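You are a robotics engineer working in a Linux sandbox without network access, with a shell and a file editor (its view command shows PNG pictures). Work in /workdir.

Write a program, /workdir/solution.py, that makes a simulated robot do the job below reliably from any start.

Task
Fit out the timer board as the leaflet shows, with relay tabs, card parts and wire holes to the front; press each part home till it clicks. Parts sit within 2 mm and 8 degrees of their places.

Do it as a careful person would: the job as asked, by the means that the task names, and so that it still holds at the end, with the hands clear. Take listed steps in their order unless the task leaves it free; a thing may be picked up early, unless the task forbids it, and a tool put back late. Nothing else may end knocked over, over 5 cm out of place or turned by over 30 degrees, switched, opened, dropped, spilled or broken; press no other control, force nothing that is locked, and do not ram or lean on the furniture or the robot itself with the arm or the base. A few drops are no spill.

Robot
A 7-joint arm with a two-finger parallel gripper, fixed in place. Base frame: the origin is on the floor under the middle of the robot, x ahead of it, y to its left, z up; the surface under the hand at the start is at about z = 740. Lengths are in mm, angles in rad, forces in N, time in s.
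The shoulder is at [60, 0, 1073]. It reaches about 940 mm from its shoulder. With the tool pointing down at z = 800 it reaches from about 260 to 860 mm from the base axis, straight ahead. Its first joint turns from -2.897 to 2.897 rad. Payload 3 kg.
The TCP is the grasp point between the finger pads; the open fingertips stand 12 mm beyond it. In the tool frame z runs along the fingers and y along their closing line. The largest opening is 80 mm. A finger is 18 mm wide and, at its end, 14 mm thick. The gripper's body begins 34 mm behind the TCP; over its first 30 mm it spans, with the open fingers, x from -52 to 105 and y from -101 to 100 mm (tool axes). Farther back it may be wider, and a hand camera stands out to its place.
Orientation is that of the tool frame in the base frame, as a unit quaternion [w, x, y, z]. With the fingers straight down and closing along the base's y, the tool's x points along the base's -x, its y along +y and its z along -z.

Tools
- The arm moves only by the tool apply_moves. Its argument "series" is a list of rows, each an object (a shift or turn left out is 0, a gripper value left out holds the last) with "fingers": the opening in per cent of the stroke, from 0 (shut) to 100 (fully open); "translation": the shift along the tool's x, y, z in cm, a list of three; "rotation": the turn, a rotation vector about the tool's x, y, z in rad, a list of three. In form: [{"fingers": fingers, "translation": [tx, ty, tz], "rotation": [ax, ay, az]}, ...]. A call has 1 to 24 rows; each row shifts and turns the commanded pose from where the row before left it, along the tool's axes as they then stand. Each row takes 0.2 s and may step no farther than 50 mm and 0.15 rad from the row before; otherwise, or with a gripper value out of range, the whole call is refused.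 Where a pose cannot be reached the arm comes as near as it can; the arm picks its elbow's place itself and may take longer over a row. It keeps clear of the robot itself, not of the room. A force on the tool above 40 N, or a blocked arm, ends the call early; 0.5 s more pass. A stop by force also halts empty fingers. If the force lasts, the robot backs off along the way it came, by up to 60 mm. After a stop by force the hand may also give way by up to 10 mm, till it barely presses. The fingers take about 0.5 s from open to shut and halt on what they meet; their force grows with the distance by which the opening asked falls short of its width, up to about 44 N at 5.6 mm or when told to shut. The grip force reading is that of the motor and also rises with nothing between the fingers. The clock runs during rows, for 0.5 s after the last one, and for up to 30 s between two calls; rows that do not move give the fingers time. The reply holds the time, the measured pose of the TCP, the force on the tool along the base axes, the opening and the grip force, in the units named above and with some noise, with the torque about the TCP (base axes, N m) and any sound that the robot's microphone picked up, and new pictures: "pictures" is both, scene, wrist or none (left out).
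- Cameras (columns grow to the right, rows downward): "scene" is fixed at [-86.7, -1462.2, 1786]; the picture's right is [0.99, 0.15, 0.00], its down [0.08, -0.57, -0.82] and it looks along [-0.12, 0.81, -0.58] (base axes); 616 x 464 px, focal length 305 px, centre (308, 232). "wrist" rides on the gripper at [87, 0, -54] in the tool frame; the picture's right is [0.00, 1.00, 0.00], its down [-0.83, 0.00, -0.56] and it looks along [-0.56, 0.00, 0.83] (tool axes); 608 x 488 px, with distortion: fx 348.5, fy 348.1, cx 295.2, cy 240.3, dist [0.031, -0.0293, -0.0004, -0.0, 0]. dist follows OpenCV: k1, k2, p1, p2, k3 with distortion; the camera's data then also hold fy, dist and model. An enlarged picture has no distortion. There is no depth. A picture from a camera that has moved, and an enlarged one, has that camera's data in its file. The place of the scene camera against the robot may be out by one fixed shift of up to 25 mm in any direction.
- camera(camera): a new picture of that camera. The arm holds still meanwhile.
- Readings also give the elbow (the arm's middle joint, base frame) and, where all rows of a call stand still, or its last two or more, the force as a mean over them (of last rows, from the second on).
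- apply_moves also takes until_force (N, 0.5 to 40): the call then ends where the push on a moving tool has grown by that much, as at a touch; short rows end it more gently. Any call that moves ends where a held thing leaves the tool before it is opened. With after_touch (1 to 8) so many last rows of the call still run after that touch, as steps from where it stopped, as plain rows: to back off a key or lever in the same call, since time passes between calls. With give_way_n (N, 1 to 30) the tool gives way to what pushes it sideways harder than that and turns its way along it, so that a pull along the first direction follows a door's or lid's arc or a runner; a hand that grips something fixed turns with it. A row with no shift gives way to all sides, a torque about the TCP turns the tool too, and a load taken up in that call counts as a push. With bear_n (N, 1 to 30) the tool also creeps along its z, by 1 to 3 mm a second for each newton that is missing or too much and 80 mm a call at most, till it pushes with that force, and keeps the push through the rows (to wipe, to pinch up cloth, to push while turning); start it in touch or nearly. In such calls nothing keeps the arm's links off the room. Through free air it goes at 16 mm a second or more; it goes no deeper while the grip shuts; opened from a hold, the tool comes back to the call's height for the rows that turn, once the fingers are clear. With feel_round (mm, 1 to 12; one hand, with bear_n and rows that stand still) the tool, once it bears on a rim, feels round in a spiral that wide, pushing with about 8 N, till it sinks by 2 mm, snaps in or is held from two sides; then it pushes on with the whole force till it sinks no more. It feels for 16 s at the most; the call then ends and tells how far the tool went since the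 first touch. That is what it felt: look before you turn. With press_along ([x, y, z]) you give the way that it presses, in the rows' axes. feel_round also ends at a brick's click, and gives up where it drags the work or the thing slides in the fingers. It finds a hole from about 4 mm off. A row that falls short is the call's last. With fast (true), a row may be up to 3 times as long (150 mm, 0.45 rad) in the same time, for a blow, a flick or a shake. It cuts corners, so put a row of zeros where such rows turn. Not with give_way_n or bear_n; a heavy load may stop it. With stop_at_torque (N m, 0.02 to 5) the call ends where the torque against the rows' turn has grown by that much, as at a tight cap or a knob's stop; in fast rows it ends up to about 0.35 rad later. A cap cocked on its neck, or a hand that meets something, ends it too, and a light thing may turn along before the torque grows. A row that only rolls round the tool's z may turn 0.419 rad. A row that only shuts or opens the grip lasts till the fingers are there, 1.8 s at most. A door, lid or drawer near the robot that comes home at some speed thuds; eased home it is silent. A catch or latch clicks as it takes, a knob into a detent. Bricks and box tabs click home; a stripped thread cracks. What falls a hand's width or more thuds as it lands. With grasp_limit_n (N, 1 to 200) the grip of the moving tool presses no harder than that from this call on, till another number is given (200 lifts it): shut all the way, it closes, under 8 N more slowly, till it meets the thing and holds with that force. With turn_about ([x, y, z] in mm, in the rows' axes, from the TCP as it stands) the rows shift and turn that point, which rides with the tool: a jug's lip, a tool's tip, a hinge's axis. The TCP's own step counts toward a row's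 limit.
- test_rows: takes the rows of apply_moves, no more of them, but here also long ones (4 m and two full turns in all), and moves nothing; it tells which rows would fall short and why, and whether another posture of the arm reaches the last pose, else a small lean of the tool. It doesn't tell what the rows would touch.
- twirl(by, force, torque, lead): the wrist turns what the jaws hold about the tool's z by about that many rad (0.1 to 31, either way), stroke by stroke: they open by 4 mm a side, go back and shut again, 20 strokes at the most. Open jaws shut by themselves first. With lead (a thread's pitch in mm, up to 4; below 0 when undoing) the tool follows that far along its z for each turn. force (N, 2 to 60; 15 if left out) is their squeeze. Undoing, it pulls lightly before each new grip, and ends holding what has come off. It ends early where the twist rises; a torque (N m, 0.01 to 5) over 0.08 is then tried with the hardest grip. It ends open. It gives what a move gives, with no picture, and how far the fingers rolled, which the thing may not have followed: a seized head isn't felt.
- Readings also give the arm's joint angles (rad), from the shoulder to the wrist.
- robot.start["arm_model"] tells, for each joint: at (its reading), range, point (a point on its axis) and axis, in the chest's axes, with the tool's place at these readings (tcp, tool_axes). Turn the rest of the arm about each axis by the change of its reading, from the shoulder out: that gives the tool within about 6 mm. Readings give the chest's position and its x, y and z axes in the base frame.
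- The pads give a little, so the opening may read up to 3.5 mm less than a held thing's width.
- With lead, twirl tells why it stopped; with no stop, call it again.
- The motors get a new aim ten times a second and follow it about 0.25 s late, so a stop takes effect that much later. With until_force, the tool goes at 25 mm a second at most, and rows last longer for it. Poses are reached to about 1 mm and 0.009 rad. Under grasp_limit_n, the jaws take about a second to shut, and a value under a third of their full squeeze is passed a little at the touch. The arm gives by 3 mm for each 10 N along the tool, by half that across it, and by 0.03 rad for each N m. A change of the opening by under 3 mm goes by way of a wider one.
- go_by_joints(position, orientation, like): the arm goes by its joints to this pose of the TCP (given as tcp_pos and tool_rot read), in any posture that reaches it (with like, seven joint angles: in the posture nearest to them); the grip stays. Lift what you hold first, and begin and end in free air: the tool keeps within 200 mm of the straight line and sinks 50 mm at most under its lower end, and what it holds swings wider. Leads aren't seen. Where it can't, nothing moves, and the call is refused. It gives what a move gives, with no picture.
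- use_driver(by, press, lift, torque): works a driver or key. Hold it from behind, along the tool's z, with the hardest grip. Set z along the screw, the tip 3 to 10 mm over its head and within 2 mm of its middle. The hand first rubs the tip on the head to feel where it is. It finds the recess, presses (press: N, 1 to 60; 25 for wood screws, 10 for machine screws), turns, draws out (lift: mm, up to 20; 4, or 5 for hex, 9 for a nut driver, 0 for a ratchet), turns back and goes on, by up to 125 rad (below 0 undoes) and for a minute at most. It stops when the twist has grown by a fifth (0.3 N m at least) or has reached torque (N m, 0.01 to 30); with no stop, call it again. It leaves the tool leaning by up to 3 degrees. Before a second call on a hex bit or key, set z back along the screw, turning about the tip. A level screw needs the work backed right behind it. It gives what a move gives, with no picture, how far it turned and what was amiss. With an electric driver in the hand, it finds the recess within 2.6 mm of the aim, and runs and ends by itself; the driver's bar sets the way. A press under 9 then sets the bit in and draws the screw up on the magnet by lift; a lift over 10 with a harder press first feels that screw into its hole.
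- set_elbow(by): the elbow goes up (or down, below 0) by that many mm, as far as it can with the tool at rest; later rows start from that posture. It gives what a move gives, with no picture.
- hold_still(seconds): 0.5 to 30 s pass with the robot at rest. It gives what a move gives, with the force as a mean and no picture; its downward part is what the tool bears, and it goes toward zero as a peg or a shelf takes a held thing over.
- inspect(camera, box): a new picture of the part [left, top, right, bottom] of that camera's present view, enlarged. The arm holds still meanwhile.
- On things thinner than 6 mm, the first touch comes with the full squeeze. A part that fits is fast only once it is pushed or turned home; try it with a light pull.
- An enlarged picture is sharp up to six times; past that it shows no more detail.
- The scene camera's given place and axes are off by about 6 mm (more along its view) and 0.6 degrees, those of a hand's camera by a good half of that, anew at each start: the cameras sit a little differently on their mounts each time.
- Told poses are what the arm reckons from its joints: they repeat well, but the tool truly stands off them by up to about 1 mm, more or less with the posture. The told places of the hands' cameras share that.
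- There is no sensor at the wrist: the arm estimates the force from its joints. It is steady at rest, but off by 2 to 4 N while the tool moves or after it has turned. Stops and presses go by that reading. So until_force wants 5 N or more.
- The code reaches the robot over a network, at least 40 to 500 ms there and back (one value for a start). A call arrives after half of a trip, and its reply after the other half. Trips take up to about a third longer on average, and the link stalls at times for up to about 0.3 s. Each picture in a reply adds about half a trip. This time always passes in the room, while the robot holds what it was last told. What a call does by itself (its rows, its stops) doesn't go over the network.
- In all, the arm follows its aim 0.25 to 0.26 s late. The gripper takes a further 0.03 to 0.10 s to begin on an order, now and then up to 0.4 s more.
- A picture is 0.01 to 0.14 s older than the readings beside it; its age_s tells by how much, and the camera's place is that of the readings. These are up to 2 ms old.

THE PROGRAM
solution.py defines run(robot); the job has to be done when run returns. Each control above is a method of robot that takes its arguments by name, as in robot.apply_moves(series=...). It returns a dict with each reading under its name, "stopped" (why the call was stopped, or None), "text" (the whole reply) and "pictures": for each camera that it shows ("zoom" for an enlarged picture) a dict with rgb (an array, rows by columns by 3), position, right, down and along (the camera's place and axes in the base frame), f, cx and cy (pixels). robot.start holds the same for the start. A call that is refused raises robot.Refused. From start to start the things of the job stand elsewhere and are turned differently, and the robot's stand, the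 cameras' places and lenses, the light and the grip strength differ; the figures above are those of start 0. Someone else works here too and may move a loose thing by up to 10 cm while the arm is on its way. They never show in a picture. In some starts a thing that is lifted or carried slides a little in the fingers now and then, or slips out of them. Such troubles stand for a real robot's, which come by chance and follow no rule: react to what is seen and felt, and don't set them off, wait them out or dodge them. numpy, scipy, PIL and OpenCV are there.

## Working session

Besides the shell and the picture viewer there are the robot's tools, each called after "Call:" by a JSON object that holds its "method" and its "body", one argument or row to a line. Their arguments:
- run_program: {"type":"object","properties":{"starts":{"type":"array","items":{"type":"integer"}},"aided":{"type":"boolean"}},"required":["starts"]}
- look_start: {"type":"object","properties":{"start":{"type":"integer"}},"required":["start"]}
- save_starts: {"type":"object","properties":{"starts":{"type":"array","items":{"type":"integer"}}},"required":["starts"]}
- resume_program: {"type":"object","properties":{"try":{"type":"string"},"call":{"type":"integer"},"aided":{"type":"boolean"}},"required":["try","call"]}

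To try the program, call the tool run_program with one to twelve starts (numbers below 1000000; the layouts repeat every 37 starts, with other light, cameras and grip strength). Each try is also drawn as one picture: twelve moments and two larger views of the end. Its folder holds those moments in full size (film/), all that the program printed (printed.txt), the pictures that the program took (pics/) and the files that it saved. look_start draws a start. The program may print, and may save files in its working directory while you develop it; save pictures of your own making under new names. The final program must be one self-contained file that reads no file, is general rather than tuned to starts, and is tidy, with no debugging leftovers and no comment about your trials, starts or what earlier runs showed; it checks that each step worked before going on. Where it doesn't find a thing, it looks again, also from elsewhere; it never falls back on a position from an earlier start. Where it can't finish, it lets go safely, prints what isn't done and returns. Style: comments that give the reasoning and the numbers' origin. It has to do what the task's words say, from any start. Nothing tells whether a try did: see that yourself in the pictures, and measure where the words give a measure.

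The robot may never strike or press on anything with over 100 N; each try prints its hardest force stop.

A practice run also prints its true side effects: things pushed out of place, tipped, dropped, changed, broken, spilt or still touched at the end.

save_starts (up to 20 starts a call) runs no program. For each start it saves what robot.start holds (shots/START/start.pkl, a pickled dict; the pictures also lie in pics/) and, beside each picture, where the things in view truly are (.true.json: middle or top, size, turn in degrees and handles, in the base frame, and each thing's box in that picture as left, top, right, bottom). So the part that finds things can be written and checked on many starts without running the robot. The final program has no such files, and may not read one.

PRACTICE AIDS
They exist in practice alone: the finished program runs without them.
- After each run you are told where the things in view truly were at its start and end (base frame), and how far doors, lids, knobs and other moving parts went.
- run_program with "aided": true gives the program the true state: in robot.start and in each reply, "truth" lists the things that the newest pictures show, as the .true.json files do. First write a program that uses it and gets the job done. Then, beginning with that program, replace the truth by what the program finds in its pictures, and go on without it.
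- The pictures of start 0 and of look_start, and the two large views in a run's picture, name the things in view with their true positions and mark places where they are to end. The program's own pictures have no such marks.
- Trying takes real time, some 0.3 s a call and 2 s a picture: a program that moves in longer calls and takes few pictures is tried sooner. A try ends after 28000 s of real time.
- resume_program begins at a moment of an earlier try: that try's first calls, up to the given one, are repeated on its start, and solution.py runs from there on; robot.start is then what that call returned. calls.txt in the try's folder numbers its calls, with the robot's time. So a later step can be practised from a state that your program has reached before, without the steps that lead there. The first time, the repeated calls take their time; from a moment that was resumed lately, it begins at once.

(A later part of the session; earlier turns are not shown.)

Call:
{"method": "run_program", "body": {
  "starts": [15,18,21,35,1,4,5,6,7,8,16,17]
}}

```text
start 15: the program ran to its end; ended at 1276 s after 720 calls; force stops 0; side effects: none; picture: runs/012_start15/film.png
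truly, at the start (base frame, mm): finned heat sink middle [608.0, 217.0, 753.0], turned -168.0 degrees; orange push pin middle [592.0, 560.0, 751.0], turned 8.0 degrees; orange push pin middle [595.0, 397.0, 760.0], turned 61.0 degrees; red display card middle [435.0, 555.0, 770.0], turned -45.0 degrees; purple logic card middle [471.0, 591.0, 770.0], turned -45.0 degrees; cartridge fuse middle [805.0, 265.0, 756.0], turned -45.0 degrees; cartridge fuse middle [779.0, 238.0, 756.0], turned -45.0 degrees; blue relay middle [340.0, 440.0, 761.0], turned -131.0 degrees; yellow relay middle [467.0, 317.0, 761.0], turned -50.0 degrees; blue relay middle [424.0, 390.0, 761.0], turned 47.0 degrees; short terminal block middle [845.0, 238.0, 756.0], turned 142.0 degrees; medium terminal block middle [740.0, 267.0, 756.0], turned 84.0 degrees; long terminal block middle [508.0, 263.0, 751.0], turned -2.0 degrees
truly, at the end (base frame, mm): finned heat sink middle [685.0, 374.0, 781.0], turned -45.0 degrees; orange push pin middle [592.0, 560.0, 751.0], turned 8.0 degrees; orange push pin middle [595.0, 397.0, 760.0], turned 59.0 degrees; red display card middle [589.0, 484.0, 785.0], turned -45.0 degrees; purple logic card middle [638.0, 436.0, 785.0], turned -45.0 degrees; cartridge fuse middle [620.0, 309.0, 769.0], turned 135.0 degrees; cartridge fuse middle [646.0, 334.0, 769.0], turned -45.0 degrees; blue relay middle [340.0, 440.0, 761.0], turned -131.0 degrees; yellow relay middle [571.0, 429.0, 781.0], turned -45.0 degrees; blue relay middle [544.0, 456.0, 781.0], turned -45.0 degrees; short terminal block middle [504.0, 419.0, 772.0], turned -46.0 degrees; medium terminal block middle [530.0, 394.0, 772.0], turned -45.0 degrees; long terminal block middle [562.0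, 361.0, 772.0], turned -45.0 degrees; leaflet middle [766.0, 577.0, 873.0], turned -45.0 degrees; red trackball ball middle [830.0, 114.0, 764.0], turned 46.0 degrees
push pin: it didn't come up with the hand
push pin: it didn't come up with the hand
push pin: it didn't come up with the hand
push pin: it didn't come up with the hand
push pin: it didn't come up with the hand
push pin: it didn't come up with the hand
push pin: it didn't come up with the hand
GAVE UP the push pin couldn't be found, taken or pressed home
push pin: it didn't come up with the hand
push pin: it didn't come up with the hand
push pin: it didn't come up with the hand
push pin: it didn't come up with the hand
push pin: it didn't come up with the hand
push pin: it didn't come up with the hand
push pin: it didn't come up with the hand
GAVE UP the push pin couldn't be found, taken or pressed home
blue relay: it didn't come up with the hand
blue relay: it didn't come up with the hand
blue relay: it didn't come up with the hand
blue relay: it didn't come up with the hand
blue relay: it didn't come up with the hand
blue relay: it didn't come up with the hand
blue relay: it didn't come up with the hand
GAVE UP the blue relay couldn't be found, taken or pressed home
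All parts are fitted.

start 18: the program ran to its end; ended at 655 s after 363 calls; force stops 0; side effects: none; picture: runs/012_start18/film.png
truly, at the start (base frame, mm): finned heat sink middle [591.0, 128.0, 753.0], turned 34.0 degrees; orange push pin middle [447.0, 440.0, 751.0], turned 46.0 degrees; orange push pin middle [404.0, 468.0, 756.0], turned -120.0 degrees; red display card middle [435.0, 484.0, 770.0], turned -45.0 degrees; purple logic card middle [471.0, 521.0, 770.0], turned -45.0 degrees; cartridge fuse middle [805.0, 194.0, 756.0], turned -45.0 degrees; cartridge fuse middle [779.0, 168.0, 756.0], turned -45.0 degrees; blue relay middle [409.0, 289.0, 761.0], turned -67.0 degrees; yellow relay middle [512.0, 185.0, 761.0], turned 161.0 degrees; blue relay middle [482.0, 253.0, 761.0], turned -75.0 degrees; short terminal block middle [836.0, 88.0, 751.0], turned 52.0 degrees; long terminal block middle [682.0, 163.0, 751.0], turned -89.0 degrees
truly, at the end (base frame, mm): finned heat sink middle [685.0, 303.0, 781.0], turned 135.0 degrees; orange push pin middle [447.0, 440.0, 751.0], turned 46.0 degrees; orange push pin middle [664.0, 325.0, 773.0], turned 146.0 degrees; red display card middle [589.0, 413.0, 785.0], turned -45.0 degrees; purple logic card middle [638.0, 366.0, 785.0], turned -45.0 degrees; cartridge fuse middle [620.0, 238.0, 769.0], turned 135.0 degrees; cartridge fuse middle [645.0, 264.0, 769.0], turned 135.0 degrees; blue relay middle [598.0, 332.0, 781.0], turned -45.0 degrees; yellow relay middle [571.0, 358.0, 781.0], turned -45.0 degrees; blue relay middle [544.0, 385.0, 781.0], turned -45.0 degrees; short terminal block middle [504.0, 349.0, 772.0], turned -45.0 degrees; medium terminal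 block middle [530.0, 323.0, 772.0], turned -45.0 degrees; long terminal block middle [562.0, 291.0, 772.0], turned -45.0 degrees; leaflet middle [728.0, 521.0, 873.0], turned -48.0 degrees; red trackball ball middle [797.0, 23.0, 764.0], turned 27.0 degrees; small white dish middle [797.0, 23.0, 750.0], turned 27.0 degrees
GAVE UP the push pin couldn't be found, taken or pressed home
All parts are fitted.

start 21: the program ran to its end; ended at 1174 s after 627 calls; force stops 0; side effects: none; picture: runs/012_start21/film.png
truly, at the start (base frame, mm): finned heat sink middle [543.0, 230.0, 753.0], turned 122.0 degrees; orange push pin middle [519.0, 436.0, 760.0], turned 57.0 degrees; orange push pin middle [351.0, 470.0, 751.0], turned 176.0 degrees; red display card middle [329.0, 661.0, 770.0], turned -45.0 degrees; purple logic card middle [365.0, 697.0, 770.0], turned -45.0 degrees; cartridge fuse middle [699.0, 371.0, 756.0], turned -45.0 degrees; cartridge fuse middle [672.0, 344.0, 756.0], turned -45.0 degrees; blue relay middle [384.0, 415.0, 761.0], turned -28.0 degrees; yellow relay middle [464.0, 307.0, 761.0], turned -72.0 degrees; blue relay middle [319.0, 515.0, 761.0], turned -51.0 degrees; short terminal block middle [633.0, 527.0, 751.0], turned 116.0 degrees; medium terminal block middle [601.0, 363.0, 751.0], turned 50.0 degrees; long terminal block middle [733.0, 405.0, 751.0], turned -109.0 degrees; red trackball ball middle [678.0, 177.0, 764.0], turned 53.0 degrees
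truly, at the end (base frame, mm): finned heat sink middle [579.0, 481.0, 781.0], turned -45.0 degrees; orange push pin middle [515.0, 434.0, 760.0], turned 61.0 degrees; orange push pin middle [351.0, 470.0, 751.0], turned 176.0 degrees; red display card middle [483.0, 590.0, 785.0], turned -45.0 degrees; purple logic card middle [532.0, 542.0, 785.0], turned -45.0 degrees; cartridge fuse middle [539.0, 441.0, 769.0], turned 135.0 degrees; cartridge fuse middle [514.0, 415.0, 769.0], turned 135.0 degrees; blue relay middle [492.0, 508.0, 781.0], turned -45.0 degrees; yellow relay middle [465.0, 535.0, 781.0], turned -45.0 degrees; blue relay middle [438.0, 562.0, 781.0], turned -45.0 degrees; short terminal block middle [398.0, 525.0, 772.0], turned -45.0 degrees; medium terminal block middle [424.0, 500.0, 772.0], turned -45.0 degrees; long terminal block middle [456.0, 467.0, 772.0], turned -45.0 degrees; leaflet middle [671.0, 667.0, 873.0], turned -45.0 degrees
push pin: it didn't come up with the hand
push pin: it didn't come up with the hand
push pin: it didn't come up with the hand
push pin: it didn't come up with the hand
push pin: the hand met something on its way down
push pin: it didn't come up with the hand
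push pin: it didn't come up with the hand
GAVE UP the push pin couldn't be found, taken or pressed home
push pin: it didn't come up with the hand
push pin: the hand met something on its way down
push pin: it didn't come up with the hand
push pin: it didn't come up with the hand
push pin: it didn't come up with the hand
push pin: it didn't come up with the hand
push pin: it didn't come up with the hand
GAVE UP the push pin couldn't be found, taken or pressed home
fuse: it didn't come up with the hand
fuse: it didn't come up with the hand
yellow relay: it isn't where it was
All parts are fitted.

start 35: the program ran to its end; ended at 943 s after 506 calls; force stops 0; side effects: none; picture: runs/012_start35/film.png
truly, at the start (base frame, mm): finned heat sink middle [519.0, 236.0, 753.0], turned -175.0 degrees; orange push pin middle [362.0, 533.0, 756.0], turned 89.0 degrees; red display card middle [364.0, 555.0, 770.0], turned -45.0 degrees; purple logic card middle [400.0, 591.0, 770.0], turned -45.0 degrees; cartridge fuse middle [735.0, 265.0, 756.0], turned -45.0 degrees; cartridge fuse middle [708.0, 238.0, 756.0], turned -45.0 degrees; blue relay middle [371.0, 433.0, 761.0], turned -84.0 degrees; yellow relay middle [436.0, 313.0, 761.0], turned -12.0 degrees; blue relay middle [397.0, 386.0, 761.0], turned -70.0 degrees; short terminal block middle [793.0, 229.0, 746.0], turned 48.0 degrees; medium terminal block middle [813.0, 262.0, 751.0], turned -32.0 degrees; long terminal block middle [702.0, 334.0, 751.0], turned 69.0 degrees; leaflet middle [710.0, 522.0, 873.0], turned -47.0 degrees
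truly, at the end (base frame, mm): finned heat sink middle [615.0, 374.0, 781.0], turned 135.0 degrees; orange push pin middle [636.0, 353.0, 773.0], turned -122.0 degrees; orange push pin middle [593.0, 395.0, 773.0], turned 76.0 degrees; red display card middle [518.0, 484.0, 785.0], turned -45.0 degrees; purple logic card middle [567.0, 437.0, 785.0], turned -45.0 degrees; cartridge fuse middle [550.0, 309.0, 769.0], turned -45.0 degrees; cartridge fuse middle [575.0, 334.0, 769.0], turned -45.0 degrees; blue relay middle [527.0, 402.0, 781.0], turned -45.0 degrees; yellow relay middle [500.0, 429.0, 781.0], turned -45.0 degrees; blue relay middle [473.0, 456.0, 781.0], turned -45.0 degrees; short terminal block middle [433.0, 419.0, 772.0], turned -45.0 degrees; medium terminal block middle [459.0, 394.0, 772.0], turned -45.0 degrees; long terminal block middle [491.0, 361.0, 772.0], turned -45.0 degrees; leaflet middle [710.0, 522.0, 873.0], turned -47.0 degrees; red trackball ball middle [779.0, 139.0, 764.0], turned 36.0 degrees
All parts are fitted.

start 1: the program ran to its end; ended at 1173 s after 591 calls; force stops 0; side effects: none; picture: runs/012_start1/film.png
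truly, at the start (base frame, mm): finned heat sink middle [530.0, 273.0, 753.0], turned -130.0 degrees; orange push pin middle [570.0, 451.0, 760.0], turned 73.0 degrees; orange push pin middle [393.0, 414.0, 751.0], turned 47.0 degrees; red display card middle [364.0, 626.0, 770.0], turned -45.0 degrees; purple logic card middle [400.0, 662.0, 770.0], turned -45.0 degrees; cartridge fuse middle [735.0, 336.0, 756.0], turned -45.0 degrees; cartridge fuse middle [708.0, 309.0, 756.0], turned -45.0 degrees; blue relay middle [298.0, 491.0, 761.0], turned 68.0 degrees; yellow relay middle [378.0, 464.0, 761.0], turned -119.0 degrees; blue relay middle [503.0, 361.0, 761.0], turned -84.0 degrees; short terminal block middle [407.0, 352.0, 751.0], turned 35.0 degrees; medium terminal block middle [596.0, 309.0, 751.0], turned 95.0 degrees; long terminal block middle [691.0, 420.0, 751.0], turned -136.0 degrees
truly, at the end (base frame, mm): finned heat sink middle [614.0, 445.0, 781.0], turned -45.0 degrees; orange push pin middle [561.0, 446.0, 760.0], turned 69.0 degrees; orange push pin middle [393.0, 414.0, 751.0], turned 47.0 degrees; red display card middle [518.0, 555.0, 785.0], turned -45.0 degrees; purple logic card middle [567.0, 508.0, 785.0], turned -45.0 degrees; cartridge fuse middle [549.0, 380.0, 769.0], turned -45.0 degrees; cartridge fuse middle [575.0, 405.0, 769.0], turned 135.0 degrees; blue relay middle [527.0, 473.0, 781.0], turned -45.0 degrees; yellow relay middle [500.0, 500.0, 781.0], turned -45.0 degrees; blue relay middle [473.0, 527.0, 781.0], turned -45.0 degrees; short terminal block middle [433.0, 490.0, 772.0], turned -45.0 degrees; medium terminal block middle [459.0, 465.0, 772.0], turned -45.0 degrees; long terminal block middle [491.0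, 432.0, 772.0], turned -45.0 degrees; leaflet middle [695.0, 641.0, 873.0], turned -45.0 degrees; red trackball ball middle [699.0, 155.0, 764.0], turned 30.0 degrees; small white dish middle [699.0, 155.0, 750.0], turned 30.0 degrees
push pin: it didn't come up with the hand
push pin: it didn't come up with the hand
push pin: it didn't come up with the hand
push pin: it didn't come up with the hand
push pin: it didn't come up with the hand
push pin: it didn't come up with the hand
push pin: it didn't come up with the hand
GAVE UP the push pin couldn't be found, taken or pressed home
push pin: it didn't come up with the hand
push pin: it didn't come up with the hand
push pin: it didn't come up with the hand
push pin: it didn't come up with the hand
push pin: it didn't come up with the hand
push pin: it didn't come up with the hand
push pin: it didn't come up with the hand
GAVE UP the push pin couldn't be found, taken or pressed home
All parts are fitted.

start 4: the program ran to its end; ended at 1495 s after 688 calls; force stops 0; side effects: none; picture: runs/012_start4/film.png
truly, at the start (base frame, mm): finned heat sink middle [835.0, 141.0, 753.0], turned 11.0 degrees; orange push pin middle [424.0, 652.0, 751.0], turned -167.0 degrees; orange push pin middle [597.0, 276.0, 760.0], turned -129.0 degrees; red display card middle [364.0, 484.0, 770.0], turned -45.0 degrees; purple logic card middle [400.0, 521.0, 770.0], turned -45.0 degrees; cartridge fuse middle [735.0, 194.0, 756.0], turned -45.0 degrees; cartridge fuse middle [708.0, 168.0, 756.0], turned -45.0 degrees; blue relay middle [303.0, 375.0, 761.0], turned -9.0 degrees; yellow relay middle [508.0, 192.0, 761.0], turned 22.0 degrees; blue relay middle [432.0, 241.0, 761.0], turned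 -38.0 degrees; short terminal block middle [617.0, 391.0, 751.0], turned 117.0 degrees; medium terminal block middle [683.0, 259.0, 751.0], turned 114.0 degrees; long terminal block middle [641.0, -15.0, 751.0], turned 19.0 degrees; leaflet middle [681.0, 504.0, 873.0], turned -46.0 degrees
truly, at the end (base frame, mm): finned heat sink middle [615.0, 303.0, 781.0], turned -45.0 degrees; orange push pin middle [424.0, 652.0, 751.0], turned -167.0 degrees; orange push pin middle [589.0, 274.0, 760.0], turned -125.0 degrees; red display card middle [518.0, 413.0, 785.0], turned -45.0 degrees; purple logic card middle [567.0, 366.0, 785.0], turned -45.0 degrees; cartridge fuse middle [735.0, 194.0, 756.0], turned -45.0 degrees; cartridge fuse middle [549.0, 238.0, 769.0], turned 135.0 degrees; blue relay middle [527.0, 332.0, 781.0], turned -45.0 degrees; yellow relay middle [500.0, 359.0, 781.0], turned -45.0 degrees; blue relay middle [473.0, 385.0, 781.0], turned -45.0 degrees; short terminal block middle [433.0, 349.0, 772.0], turned -45.0 degrees; medium terminal block middle [459.0, 323.0, 772.0], turned -45.0 degrees; long terminal block middle [491.0, 291.0, 772.0], turned -45.0 degrees; leaflet middle [681.0, 504.0, 873.0], turned -46.0 degrees; red trackball ball middle [726.0, 8.0, 764.0], turned 50.0 degrees
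heat sink: it isn't where it was
heat sink: no click, 6.0 mm short
heat sink: no click, 6.4 mm short
heat sink: it doesn't click home
heat sink: it met something as it was set down
push pin: it didn't come up with the hand
push pin: it didn't come up with the hand
push pin: it isn't where it was
push pin: it didn't come up with the hand
push pin: it isn't where it was
push pin: it didn't come up with the hand
push pin: it isn't where it was
GAVE UP the push pin couldn't be found, taken or pressed home
push pin: it isn't where it was
push pin: it didn't come up with the hand
push pin: it didn't come up with the hand
push pin: it isn't where it was
push pin: it didn't come up with the hand
push pin: it didn't come up with the hand
push pin: it isn't where it was
GAVE UP the push pin couldn't be found, taken or pressed home
fuse: it didn't come up with the hand
fuse: it didn't come up with the hand
fuse: it didn't come up with the hand
fuse: it isn't where it was
fuse: it didn't come up with the hand
fuse: it didn't come up with the hand
fuse: it didn't come up with the hand
GAVE UP the fuse couldn't be found, taken or pressed home
All parts are fitted.

start 5: the program ran to its end; ended at 1754 s after 810 calls; force stops 0; side effects: none; picture: runs/012_start5/film.png
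truly, at the start (base frame, mm): finned heat sink middle [546.0, 282.0, 753.0], turned -14.0 degrees; orange push pin middle [495.0, 529.0, 757.0], turned -112.0 degrees; orange push pin middle [512.0, 443.0, 760.0], turned -169.0 degrees; red display card middle [400.0, 591.0, 770.0], turned -45.0 degrees; purple logic card middle [436.0, 627.0, 770.0], turned -45.0 degrees; cartridge fuse middle [770.0, 301.0, 756.0], turned -45.0 degrees; cartridge fuse middle [743.0, 274.0, 756.0], turned -45.0 degrees; blue relay middle [398.0, 412.0, 761.0], turned 36.0 degrees; yellow relay middle [500.0, 365.0, 761.0], turned 171.0 degrees; blue relay middle [455.0, 389.0, 761.0], turned -21.0 degrees; short terminal block middle [661.0, 138.0, 751.0], turned -83.0 degrees; long terminal block middle [853.0, 335.0, 751.0], turned -102.0 degrees; leaflet middle [691.0, 612.0, 873.0], turned -39.0 degrees
truly, at the end (base frame, mm): finned heat sink middle [650.0, 410.0, 781.0], turned -45.0 degrees; orange push pin middle [495.0, 529.0, 757.0], turned -112.0 degrees; orange push pin middle [505.0, 436.0, 760.0], turned -163.0 degrees; red display card middle [553.0, 519.0, 785.0], turned -45.0 degrees; purple logic card middle [602.0, 472.0, 785.0], turned -45.0 degrees; cartridge fuse middle [585.0, 344.0, 769.0], turned 135.0 degrees; cartridge fuse middle [610.0, 370.0, 769.0], turned -45.0 degrees; blue relay middle [562.0, 438.0, 781.0], turned -45.0 degrees; yellow relay middle [535.0, 465.0, 781.0], turned -45.0 degrees; blue relay middle [508.0, 491.0, 781.0], turned -45.0 degrees; short terminal block middle [469.0, 455.0, 772.0], turned -45.0 degrees; medium terminal block middle [653.0, 211.0, 756.0], turned 150.0 degrees; long terminal block middle [853.0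, 335.0, 751.0], turned -102.0 degrees; leaflet middle [691.0, 612.0, 873.0], turned -39.0 degrees; red trackball ball middle [763.0, 119.0, 764.0], turned 54.0 degrees
heat sink: it isn't where it was
push pin: it didn't come up with the hand
push pin: it didn't come up with the hand
push pin: it didn't come up with the hand
push pin: it didn't come up with the hand
push pin: it didn't come up with the hand
push pin: it didn't come up with the hand
push pin: it didn't come up with the hand
GAVE UP the push pin couldn't be found, taken or pressed home
push pin: it didn't come up with the hand
push pin: it didn't come up with the hand
push pin: it didn't come up with the hand
push pin: it didn't come up with the hand
push pin: it didn't come up with the hand
push pin: it didn't come up with the hand
push pin: it didn't come up with the hand
GAVE UP the push pin couldn't be found, taken or pressed home
medium terminal block: it didn't come up with the hand
medium terminal block: it didn't come up with the hand
medium terminal block: it didn't come up with the hand
medium terminal block: it didn't come up with the hand
medium terminal block: it didn't come up with the hand
medium terminal block: it didn't come up with the hand
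medium terminal block: it didn't come up with the hand
GAVE UP the medium terminal block couldn't be found, taken or pressed home
GAVE UP the long terminal block couldn't be found, taken or pressed home
All parts are fitted.

start 6: the program ran to its end; ended at 1140 s after 652 calls; force stops 0; side effects: none; picture: runs/012_start6/film.png
truly, at the start (base frame, mm): finned heat sink middle [583.0, 279.0, 753.0], turned -54.0 degrees; orange push pin middle [403.0, 461.0, 751.0], turned -139.0 degrees; orange push pin middle [598.0, 534.0, 760.0], turned 155.0 degrees; red display card middle [470.0, 591.0, 770.0], turned -45.0 degrees; purple logic card middle [507.0, 627.0, 770.0], turned -45.0 degrees; cartridge fuse middle [841.0, 301.0, 756.0], turned -45.0 degrees; cartridge fuse middle [814.0, 274.0, 756.0], turned -45.0 degrees; blue relay middle [464.0, 467.0, 761.0], turned -38.0 degrees; yellow relay middle [546.0, 391.0, 761.0], turned 71.0 degrees; blue relay middle [436.0, 426.0, 761.0], turned -111.0 degrees; short terminal block middle [494.0, 331.0, 751.0], turned -110.0 degrees; long terminal block middle [639.0, 556.0, 751.0], turned 151.0 degrees
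truly, at the end (base frame, mm): finned heat sink middle [720.0, 409.0, 781.0], turned -45.0 degrees; orange push pin middle [403.0, 461.0, 751.0], turned -139.0 degrees; orange push pin middle [587.0, 526.0, 760.0], turned 162.0 degrees; red display card middle [624.0, 520.0, 785.0], turned -45.0 degrees; purple logic card middle [673.0, 472.0, 785.0], turned -45.0 degrees; cartridge fuse middle [656.0, 344.0, 769.0], turned 135.0 degrees; cartridge fuse middle [681.0, 370.0, 769.0], turned 135.0 degrees; blue relay middle [579.0, 491.0, 781.0], turned -45.0 degrees; yellow relay middle [606.0, 464.0, 781.0], turned -45.0 degrees; blue relay middle [633.0, 438.0, 781.0], turned -45.0 degrees; short terminal block middle [540.0, 455.0, 772.0], turned -44.0 degrees; medium terminal block middle [565.0, 429.0, 772.0], turned -45.0 degrees; long terminal block middle [598.0, 397.0, 772.0], turned -45.0 degrees; leaflet middle [853.0, 531.0, 873.0], turned -42.0 degrees
push pin: it didn't come up with the hand
push pin: it didn't come up with the hand
push pin: it didn't come up with the hand
push pin: the arm stopped on its way (stopped in row 3: the held thing left the tool; the commanded pose is now the measured one)
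push pin: it didn't come up with the hand
push pin: it didn't come up with the hand
push pin: it didn't come up with the hand
GAVE UP the push pin couldn't be found, taken or pressed home
push pin: it didn't come up with the hand
push pin: it didn't come up with the hand
push pin: it didn't come up with the hand
push pin: it didn't come up with the hand
push pin: it didn't come up with the hand
push pin: it didn't come up with the hand
push pin: it didn't come up with the hand
GAVE UP the push pin couldn't be found, taken or pressed home
All parts are fitted.

start 7: the program ran to its end; ended at 696 s after 377 calls; force stops 0; side effects: none; picture: runs/012_start7/film.png
truly, at the start (base frame, mm): finned heat sink middle [525.0, 26.0, 753.0], turned -146.0 degrees; orange push pin middle [651.0, 481.0, 751.0], turned 117.0 degrees; orange push pin middle [745.0, 158.0, 751.0], turned -86.0 degrees; red display card middle [650.0, 385.0, 770.0], turned -90.0 degrees; purple logic card middle [701.0, 385.0, 770.0], turned -90.0 degrees; cartridge fuse middle [707.0, -82.0, 756.0], turned -90.0 degrees; cartridge fuse middle [669.0, -82.0, 756.0], turned -90.0 degrees; blue relay middle [509.0, 311.0, 761.0], turned 96.0 degrees; yellow relay middle [558.0, 116.0, 761.0], turned 114.0 degrees; blue relay middle [508.0, 186.0, 761.0], turned -84.0 degrees; short terminal block middle [498.0, 118.0, 751.0], turned 113.0 degrees; medium terminal block middle [637.0, -17.0, 751.0], turned -101.0 degrees; long terminal block middle [823.0, -134.0, 751.0], turned -156.0 degrees
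truly, at the end (base frame, mm): finned heat sink middle [699.0, 80.0, 781.0], turned -90.0 degrees; orange push pin middle [699.0, 50.0, 773.0], turned 105.0 degrees; orange push pin middle [699.0, 110.0, 773.0], turned -177.0 degrees; red display card middle [709.0, 226.0, 785.0], turned -90.0 degrees; purple logic card middle [710.0, 158.0, 785.0], turned -90.0 degrees; cartridge fuse middle [607.0, 80.0, 769.0], turned -90.0 degrees; cartridge fuse middle [643.0, 80.0, 769.0], turned 90.0 degrees; blue relay middle [657.0, 162.0, 781.0], turned -90.0 degrees; yellow relay middle [657.0, 200.0, 781.0], turned -90.0 degrees; blue relay middle [657.0, 238.0, 781.0], turned -90.0 degrees; short terminal block middle [603.0, 240.0, 772.0], turned -90.0 degrees; medium terminal block middle [603.0, 204.0, 772.0], turned -90.0 degrees; long terminal block middle [603.0, 158.0, 772.0], turned -90.0 degrees; leaflet middle [892.0, 148.0, 873.0], turned -89.0 degrees; red trackball ball middle [616.0, -199.0, 764.0], turned -15.0 degrees
All parts are fitted.

start 8: the program ran to its end; ended at 1524 s after 722 calls; force stops 0; side effects: none; picture: runs/012_start8/film.png
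truly, at the start (base frame, mm): finned heat sink middle [527.0, -301.0, 753.0], turned 22.0 degrees; orange push pin middle [624.0, -96.0, 760.0], turned -114.0 degrees; orange push pin middle [536.0, -141.0, 751.0], turned -113.0 degrees; red display card middle [650.0, 85.0, 770.0], turned -90.0 degrees; purple logic card middle [701.0, 85.0, 770.0], turned -90.0 degrees; cartridge fuse middle [707.0, -382.0, 756.0], turned -90.0 degrees; cartridge fuse middle [669.0, -382.0, 756.0], turned -90.0 degrees; blue relay middle [523.0, 5.0, 761.0], turned 105.0 degrees; yellow relay middle [540.0, -182.0, 761.0], turned -41.0 degrees; blue relay middle [555.0, -45.0, 761.0], turned -5.0 degrees; short terminal block middle [778.0, -355.0, 751.0], turned -23.0 degrees
truly, at the end (base frame, mm): finned heat sink middle [699.0, -220.0, 781.0], turned -90.0 degrees; orange push pin middle [615.0, -91.0, 760.0], turned -105.0 degrees; orange push pin middle [536.0, -141.0, 751.0], turned -113.0 degrees; red display card middle [709.0, -74.0, 785.0], turned -90.0 degrees; purple logic card middle [710.0, -142.0, 785.0], turned -91.0 degrees; cartridge fuse middle [607.0, -220.0, 769.0], turned 90.0 degrees; cartridge fuse middle [643.0, -220.0, 769.0], turned 90.0 degrees; blue relay middle [657.0, -138.0, 781.0], turned -90.0 degrees; yellow relay middle [657.0, -100.0, 781.0], turned -90.0 degrees; blue relay middle [657.0, -62.0, 781.0], turned -90.0 degrees; short terminal block middle [603.0, -60.0, 772.0], turned -90.0 degrees; medium terminal block middle [759.0, -454.0, 751.0], turned 24.0 degrees; long terminal block middle [603.0, -142.0, 772.0], turned -90.0 degrees; leaflet middle [877.0, -94.0, 873.0], turned -92.0 degrees; red trackball ball middle [553.0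, -503.0, 764.0], turned -11.0 degrees
push pin: it didn't come up with the hand
push pin: it didn't come up with the hand
push pin: it didn't come up with the hand
push pin: it didn't come up with the hand
push pin: it didn't come up with the hand
push pin: it didn't come up with the hand
push pin: it didn't come up with the hand
GAVE UP the push pin couldn't be found, taken or pressed home
push pin: it didn't come up with the hand
push pin: it didn't come up with the hand
push pin: it didn't come up with the hand
push pin: it didn't come up with the hand
push pin: it didn't come up with the hand
push pin: it didn't come up with the hand
push pin: it didn't come up with the hand
GAVE UP the push pin couldn't be found, taken or pressed home
medium terminal block: it didn't come up with the hand
medium terminal block: it didn't come up with the hand
medium terminal block: it didn't come up with the hand
medium terminal block: the fingers didn't close on it squarely
medium terminal block: it didn't come up with the hand
medium terminal block: it didn't come up with the hand
medium terminal block: it didn't come up with the hand
GAVE UP the medium terminal block couldn't be found, taken or pressed home
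All parts are fitted.

start 16: the program ran to its end; ended at 635 s after 350 calls; force stops 0; side effects: none; picture: runs/012_start16/film.png
truly, at the start (base frame, mm): finned heat sink middle [698.0, 340.0, 753.0], turned 113.0 degrees; red display card middle [258.0, 591.0, 770.0], turned -45.0 degrees; purple logic card middle [294.0, 627.0, 770.0], turned -45.0 degrees; cartridge fuse middle [629.0, 301.0, 756.0], turned -45.0 degrees; cartridge fuse middle [602.0, 274.0, 756.0], turned -45.0 degrees; blue relay middle [225.0, 472.0, 761.0], turned -25.0 degrees; yellow relay middle [392.0, 328.0, 761.0], turned 18.0 degrees; blue relay middle [294.0, 373.0, 761.0], turned -24.0 degrees; short terminal block middle [591.0, 365.0, 751.0], turned -142.0 degrees; medium terminal block middle [443.0, 226.0, 751.0], turned 86.0 degrees; long terminal block middle [542.0, 298.0, 754.0], turned -27.0 degrees; red trackball ball middle [628.0, 135.0, 764.0], turned 44.0 degrees; small white dish middle [628.0, 135.0, 750.0], turned 44.0 degrees; teal t-shirt middle [786.0, -38.0, 784.0], its own corners (two of the hem, then the upper outer ends) [[725.0, -110.0, 743.0], [780.0, -18.0, 742.0], [818.0, -183.0, 752.0], [695.0, -44.0, 741.0]], the middle of its top edge [886.0, 17.0, 744.0], 12% lying open
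truly, at the end (base frame, mm): finned heat sink middle [508.0, 410.0, 781.0], turned -45.0 degrees; orange push pin middle [487.0, 431.0, 773.0], turned 119.0 degrees; orange push pin middle [530.0, 388.0, 773.0], turned 59.0 degrees; red display card middle [412.0, 520.0, 785.0], turned -45.0 degrees; purple logic card middle [461.0, 472.0, 785.0], turned -45.0 degrees; cartridge fuse middle [444.0, 344.0, 769.0], turned 135.0 degrees; cartridge fuse middle [469.0, 370.0, 769.0], turned -45.0 degrees; blue relay middle [421.0, 438.0, 781.0], turned -45.0 degrees; yellow relay middle [394.0, 465.0, 781.0], turned -45.0 degrees; blue relay middle [367.0, 492.0, 781.0], turned -45.0 degrees; short terminal block middle [327.0, 455.0, 772.0], turned -45.0 degrees; medium terminal block middle [353.0, 429.0, 772.0], turned -45.0 degrees; long terminal block middle [385.0, 397.0, 772.0], turned -45.0 degrees; leaflet middle [577.0, 617.0, 873.0], turned -43.0 degrees; small white dish middle [628.0, 135.0, 750.0], turned 44.0 degrees
All parts are fitted.

start 17: the program ran to its end; ended at 1336 s after 780 calls; force stops 1, the hardest at 40 N; side effects: none; picture: runs/012_start17/film.png
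truly, at the start (base frame, mm): finned heat sink middle [441.0, 280.0, 753.0], turned -113.0 degrees; orange push pin middle [369.0, 723.0, 751.0], turned -12.0 degrees; orange push pin middle [360.0, 636.0, 760.0], turned -48.0 degrees; red display card middle [188.0, 732.0, 770.0], turned -45.0 degrees; purple logic card middle [224.0, 768.0, 770.0], turned -45.0 degrees; cartridge fuse middle [558.0, 442.0, 756.0], turned -45.0 degrees; cartridge fuse middle [531.0, 415.0, 756.0], turned -45.0 degrees; blue relay middle [101.0, 606.0, 761.0], turned -166.0 degrees; yellow relay middle [245.0, 474.0, 761.0], turned 73.0 degrees; blue relay middle [145.0, 577.0, 761.0], turned 13.0 degrees; short terminal block middle [319.0, 459.0, 751.0], turned 152.0 degrees; medium terminal block middle [388.0, 344.0, 751.0], turned 62.0 degrees; long terminal block middle [543.0, 521.0, 751.0], turned 120.0 degrees; red trackball ball middle [577.0, 277.0, 764.0], turned 49.0 degrees; small white dish middle [577.0, 277.0, 750.0], turned 49.0 degrees; leaflet middle [548.0, 724.0, 873.0], turned -45.0 degrees
truly, at the end (base frame, mm): finned heat sink middle [438.0, 551.0, 781.0], turned -45.0 degrees; orange push pin middle [367.0, 638.0, 760.0], turned -51.0 degrees; red display card middle [188.0, 732.0, 770.0], turned -45.0 degrees; purple logic card middle [224.0, 768.0, 770.0], turned -45.0 degrees; cartridge fuse middle [373.0, 486.0, 769.0], turned -45.0 degrees; cartridge fuse middle [398.0, 512.0, 769.0], turned -45.0 degrees; blue relay middle [350.0, 579.0, 781.0], turned -45.0 degrees; yellow relay middle [323.0, 606.0, 781.0], turned -45.0 degrees; blue relay middle [296.0, 633.0, 782.0], turned -45.0 degrees; short terminal block middle [257.0, 596.0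, 772.0], turned -45.0 degrees; medium terminal block middle [282.0, 571.0, 772.0], turned -45.0 degrees; long terminal block middle [315.0, 538.0, 772.0], turned -45.0 degrees; leaflet middle [548.0, 724.0, 873.0], turned -45.0 degrees
push pin: it didn't come up with the hand
push pin: it didn't come up with the hand
push pin: it didn't come up with the hand
push pin: it didn't come up with the hand
push pin: it didn't come up with the hand
push pin: it didn't come up with the hand
push pin: it didn't come up with the hand
GAVE UP the push pin couldn't be found, taken or pressed home
push pin: it didn't come up with the hand
push pin: it didn't come up with the hand
push pin: it didn't come up with the hand
push pin: the fingers didn't close on it squarely
push pin: it didn't come up with the hand
push pin: it didn't come up with the hand
push pin: the fingers didn't close on it squarely
GAVE UP the push pin couldn't be found, taken or pressed home
red display card: it didn't come up with the hand
red display card: the fingers didn't close on it squarely
red display card: the fingers didn't close on it squarely
red display card: it didn't come up with the hand
red display card: it didn't come up with the hand
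red display card: it didn't come up with the hand
red display card: the fingers didn't close on it squarely
GAVE UP the red display card couldn't be found, taken or pressed home
purple logic card: it didn't come up with the hand
purple logic card: it didn't come up with the hand
purple logic card: it didn't come up with the hand
purple logic card: it didn't come up with the hand
purple logic card: it didn't come up with the hand
purple logic card: it didn't come up with the hand
purple logic card: it didn't come up with the hand
GAVE UP the purple logic card couldn't be found, taken or pressed home
All parts are fitted.
```

```bash
cd /workdir && ls && ls src dev runs | head -120 && wc -l src/*.py && for s in 15 18 21 35 1 4 5 6 7 8 16 17; do cp runs/012_start$s/scene.pkl scenes/$s.pkl; done
```

```text
__pycache__
build
dev
pics
py
runs
scenes
shots
solution.py
src
start0
tmp
dev:
ba.py
base.py
calls.py
collect.py
d1.py
d2.py
d3.py
dimfit.py
exp1.py
exp2.py
load.py
ortho.py
pics.py
plantest.py
rec.py
rectest.py
sheet.py
show.py
sub.py
t1.py
trace.py
why.py
why2.py

runs:
002_start1
004_start0
005_start0
006_start0
007_start0
007_start16
007_start18
007_start35
008_start0
009_start18
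010_start0
010_start18
011_start0
011_start12
011_start14
011_start15
011_start18
011_start31
012_start1
012_start15
012_start16
012_start17
012_start18
012_start21
012_start35
012_start4
012_start5
012_start6
012_start7
012_start8

src:
10_geometry.py
20_models.py
30_vision.py
40_arm.py
50_bench.py
60_scene.py
70_plan.py
80_job.py
  179 src/10_geometry.py
  165 src/20_models.py
  298 src/30_vision.py
  187 src/40_arm.py
  105 src/50_bench.py
  347 src/60_scene.py
  209 src/70_plan.py
  242 src/80_job.py
 1732 total
```

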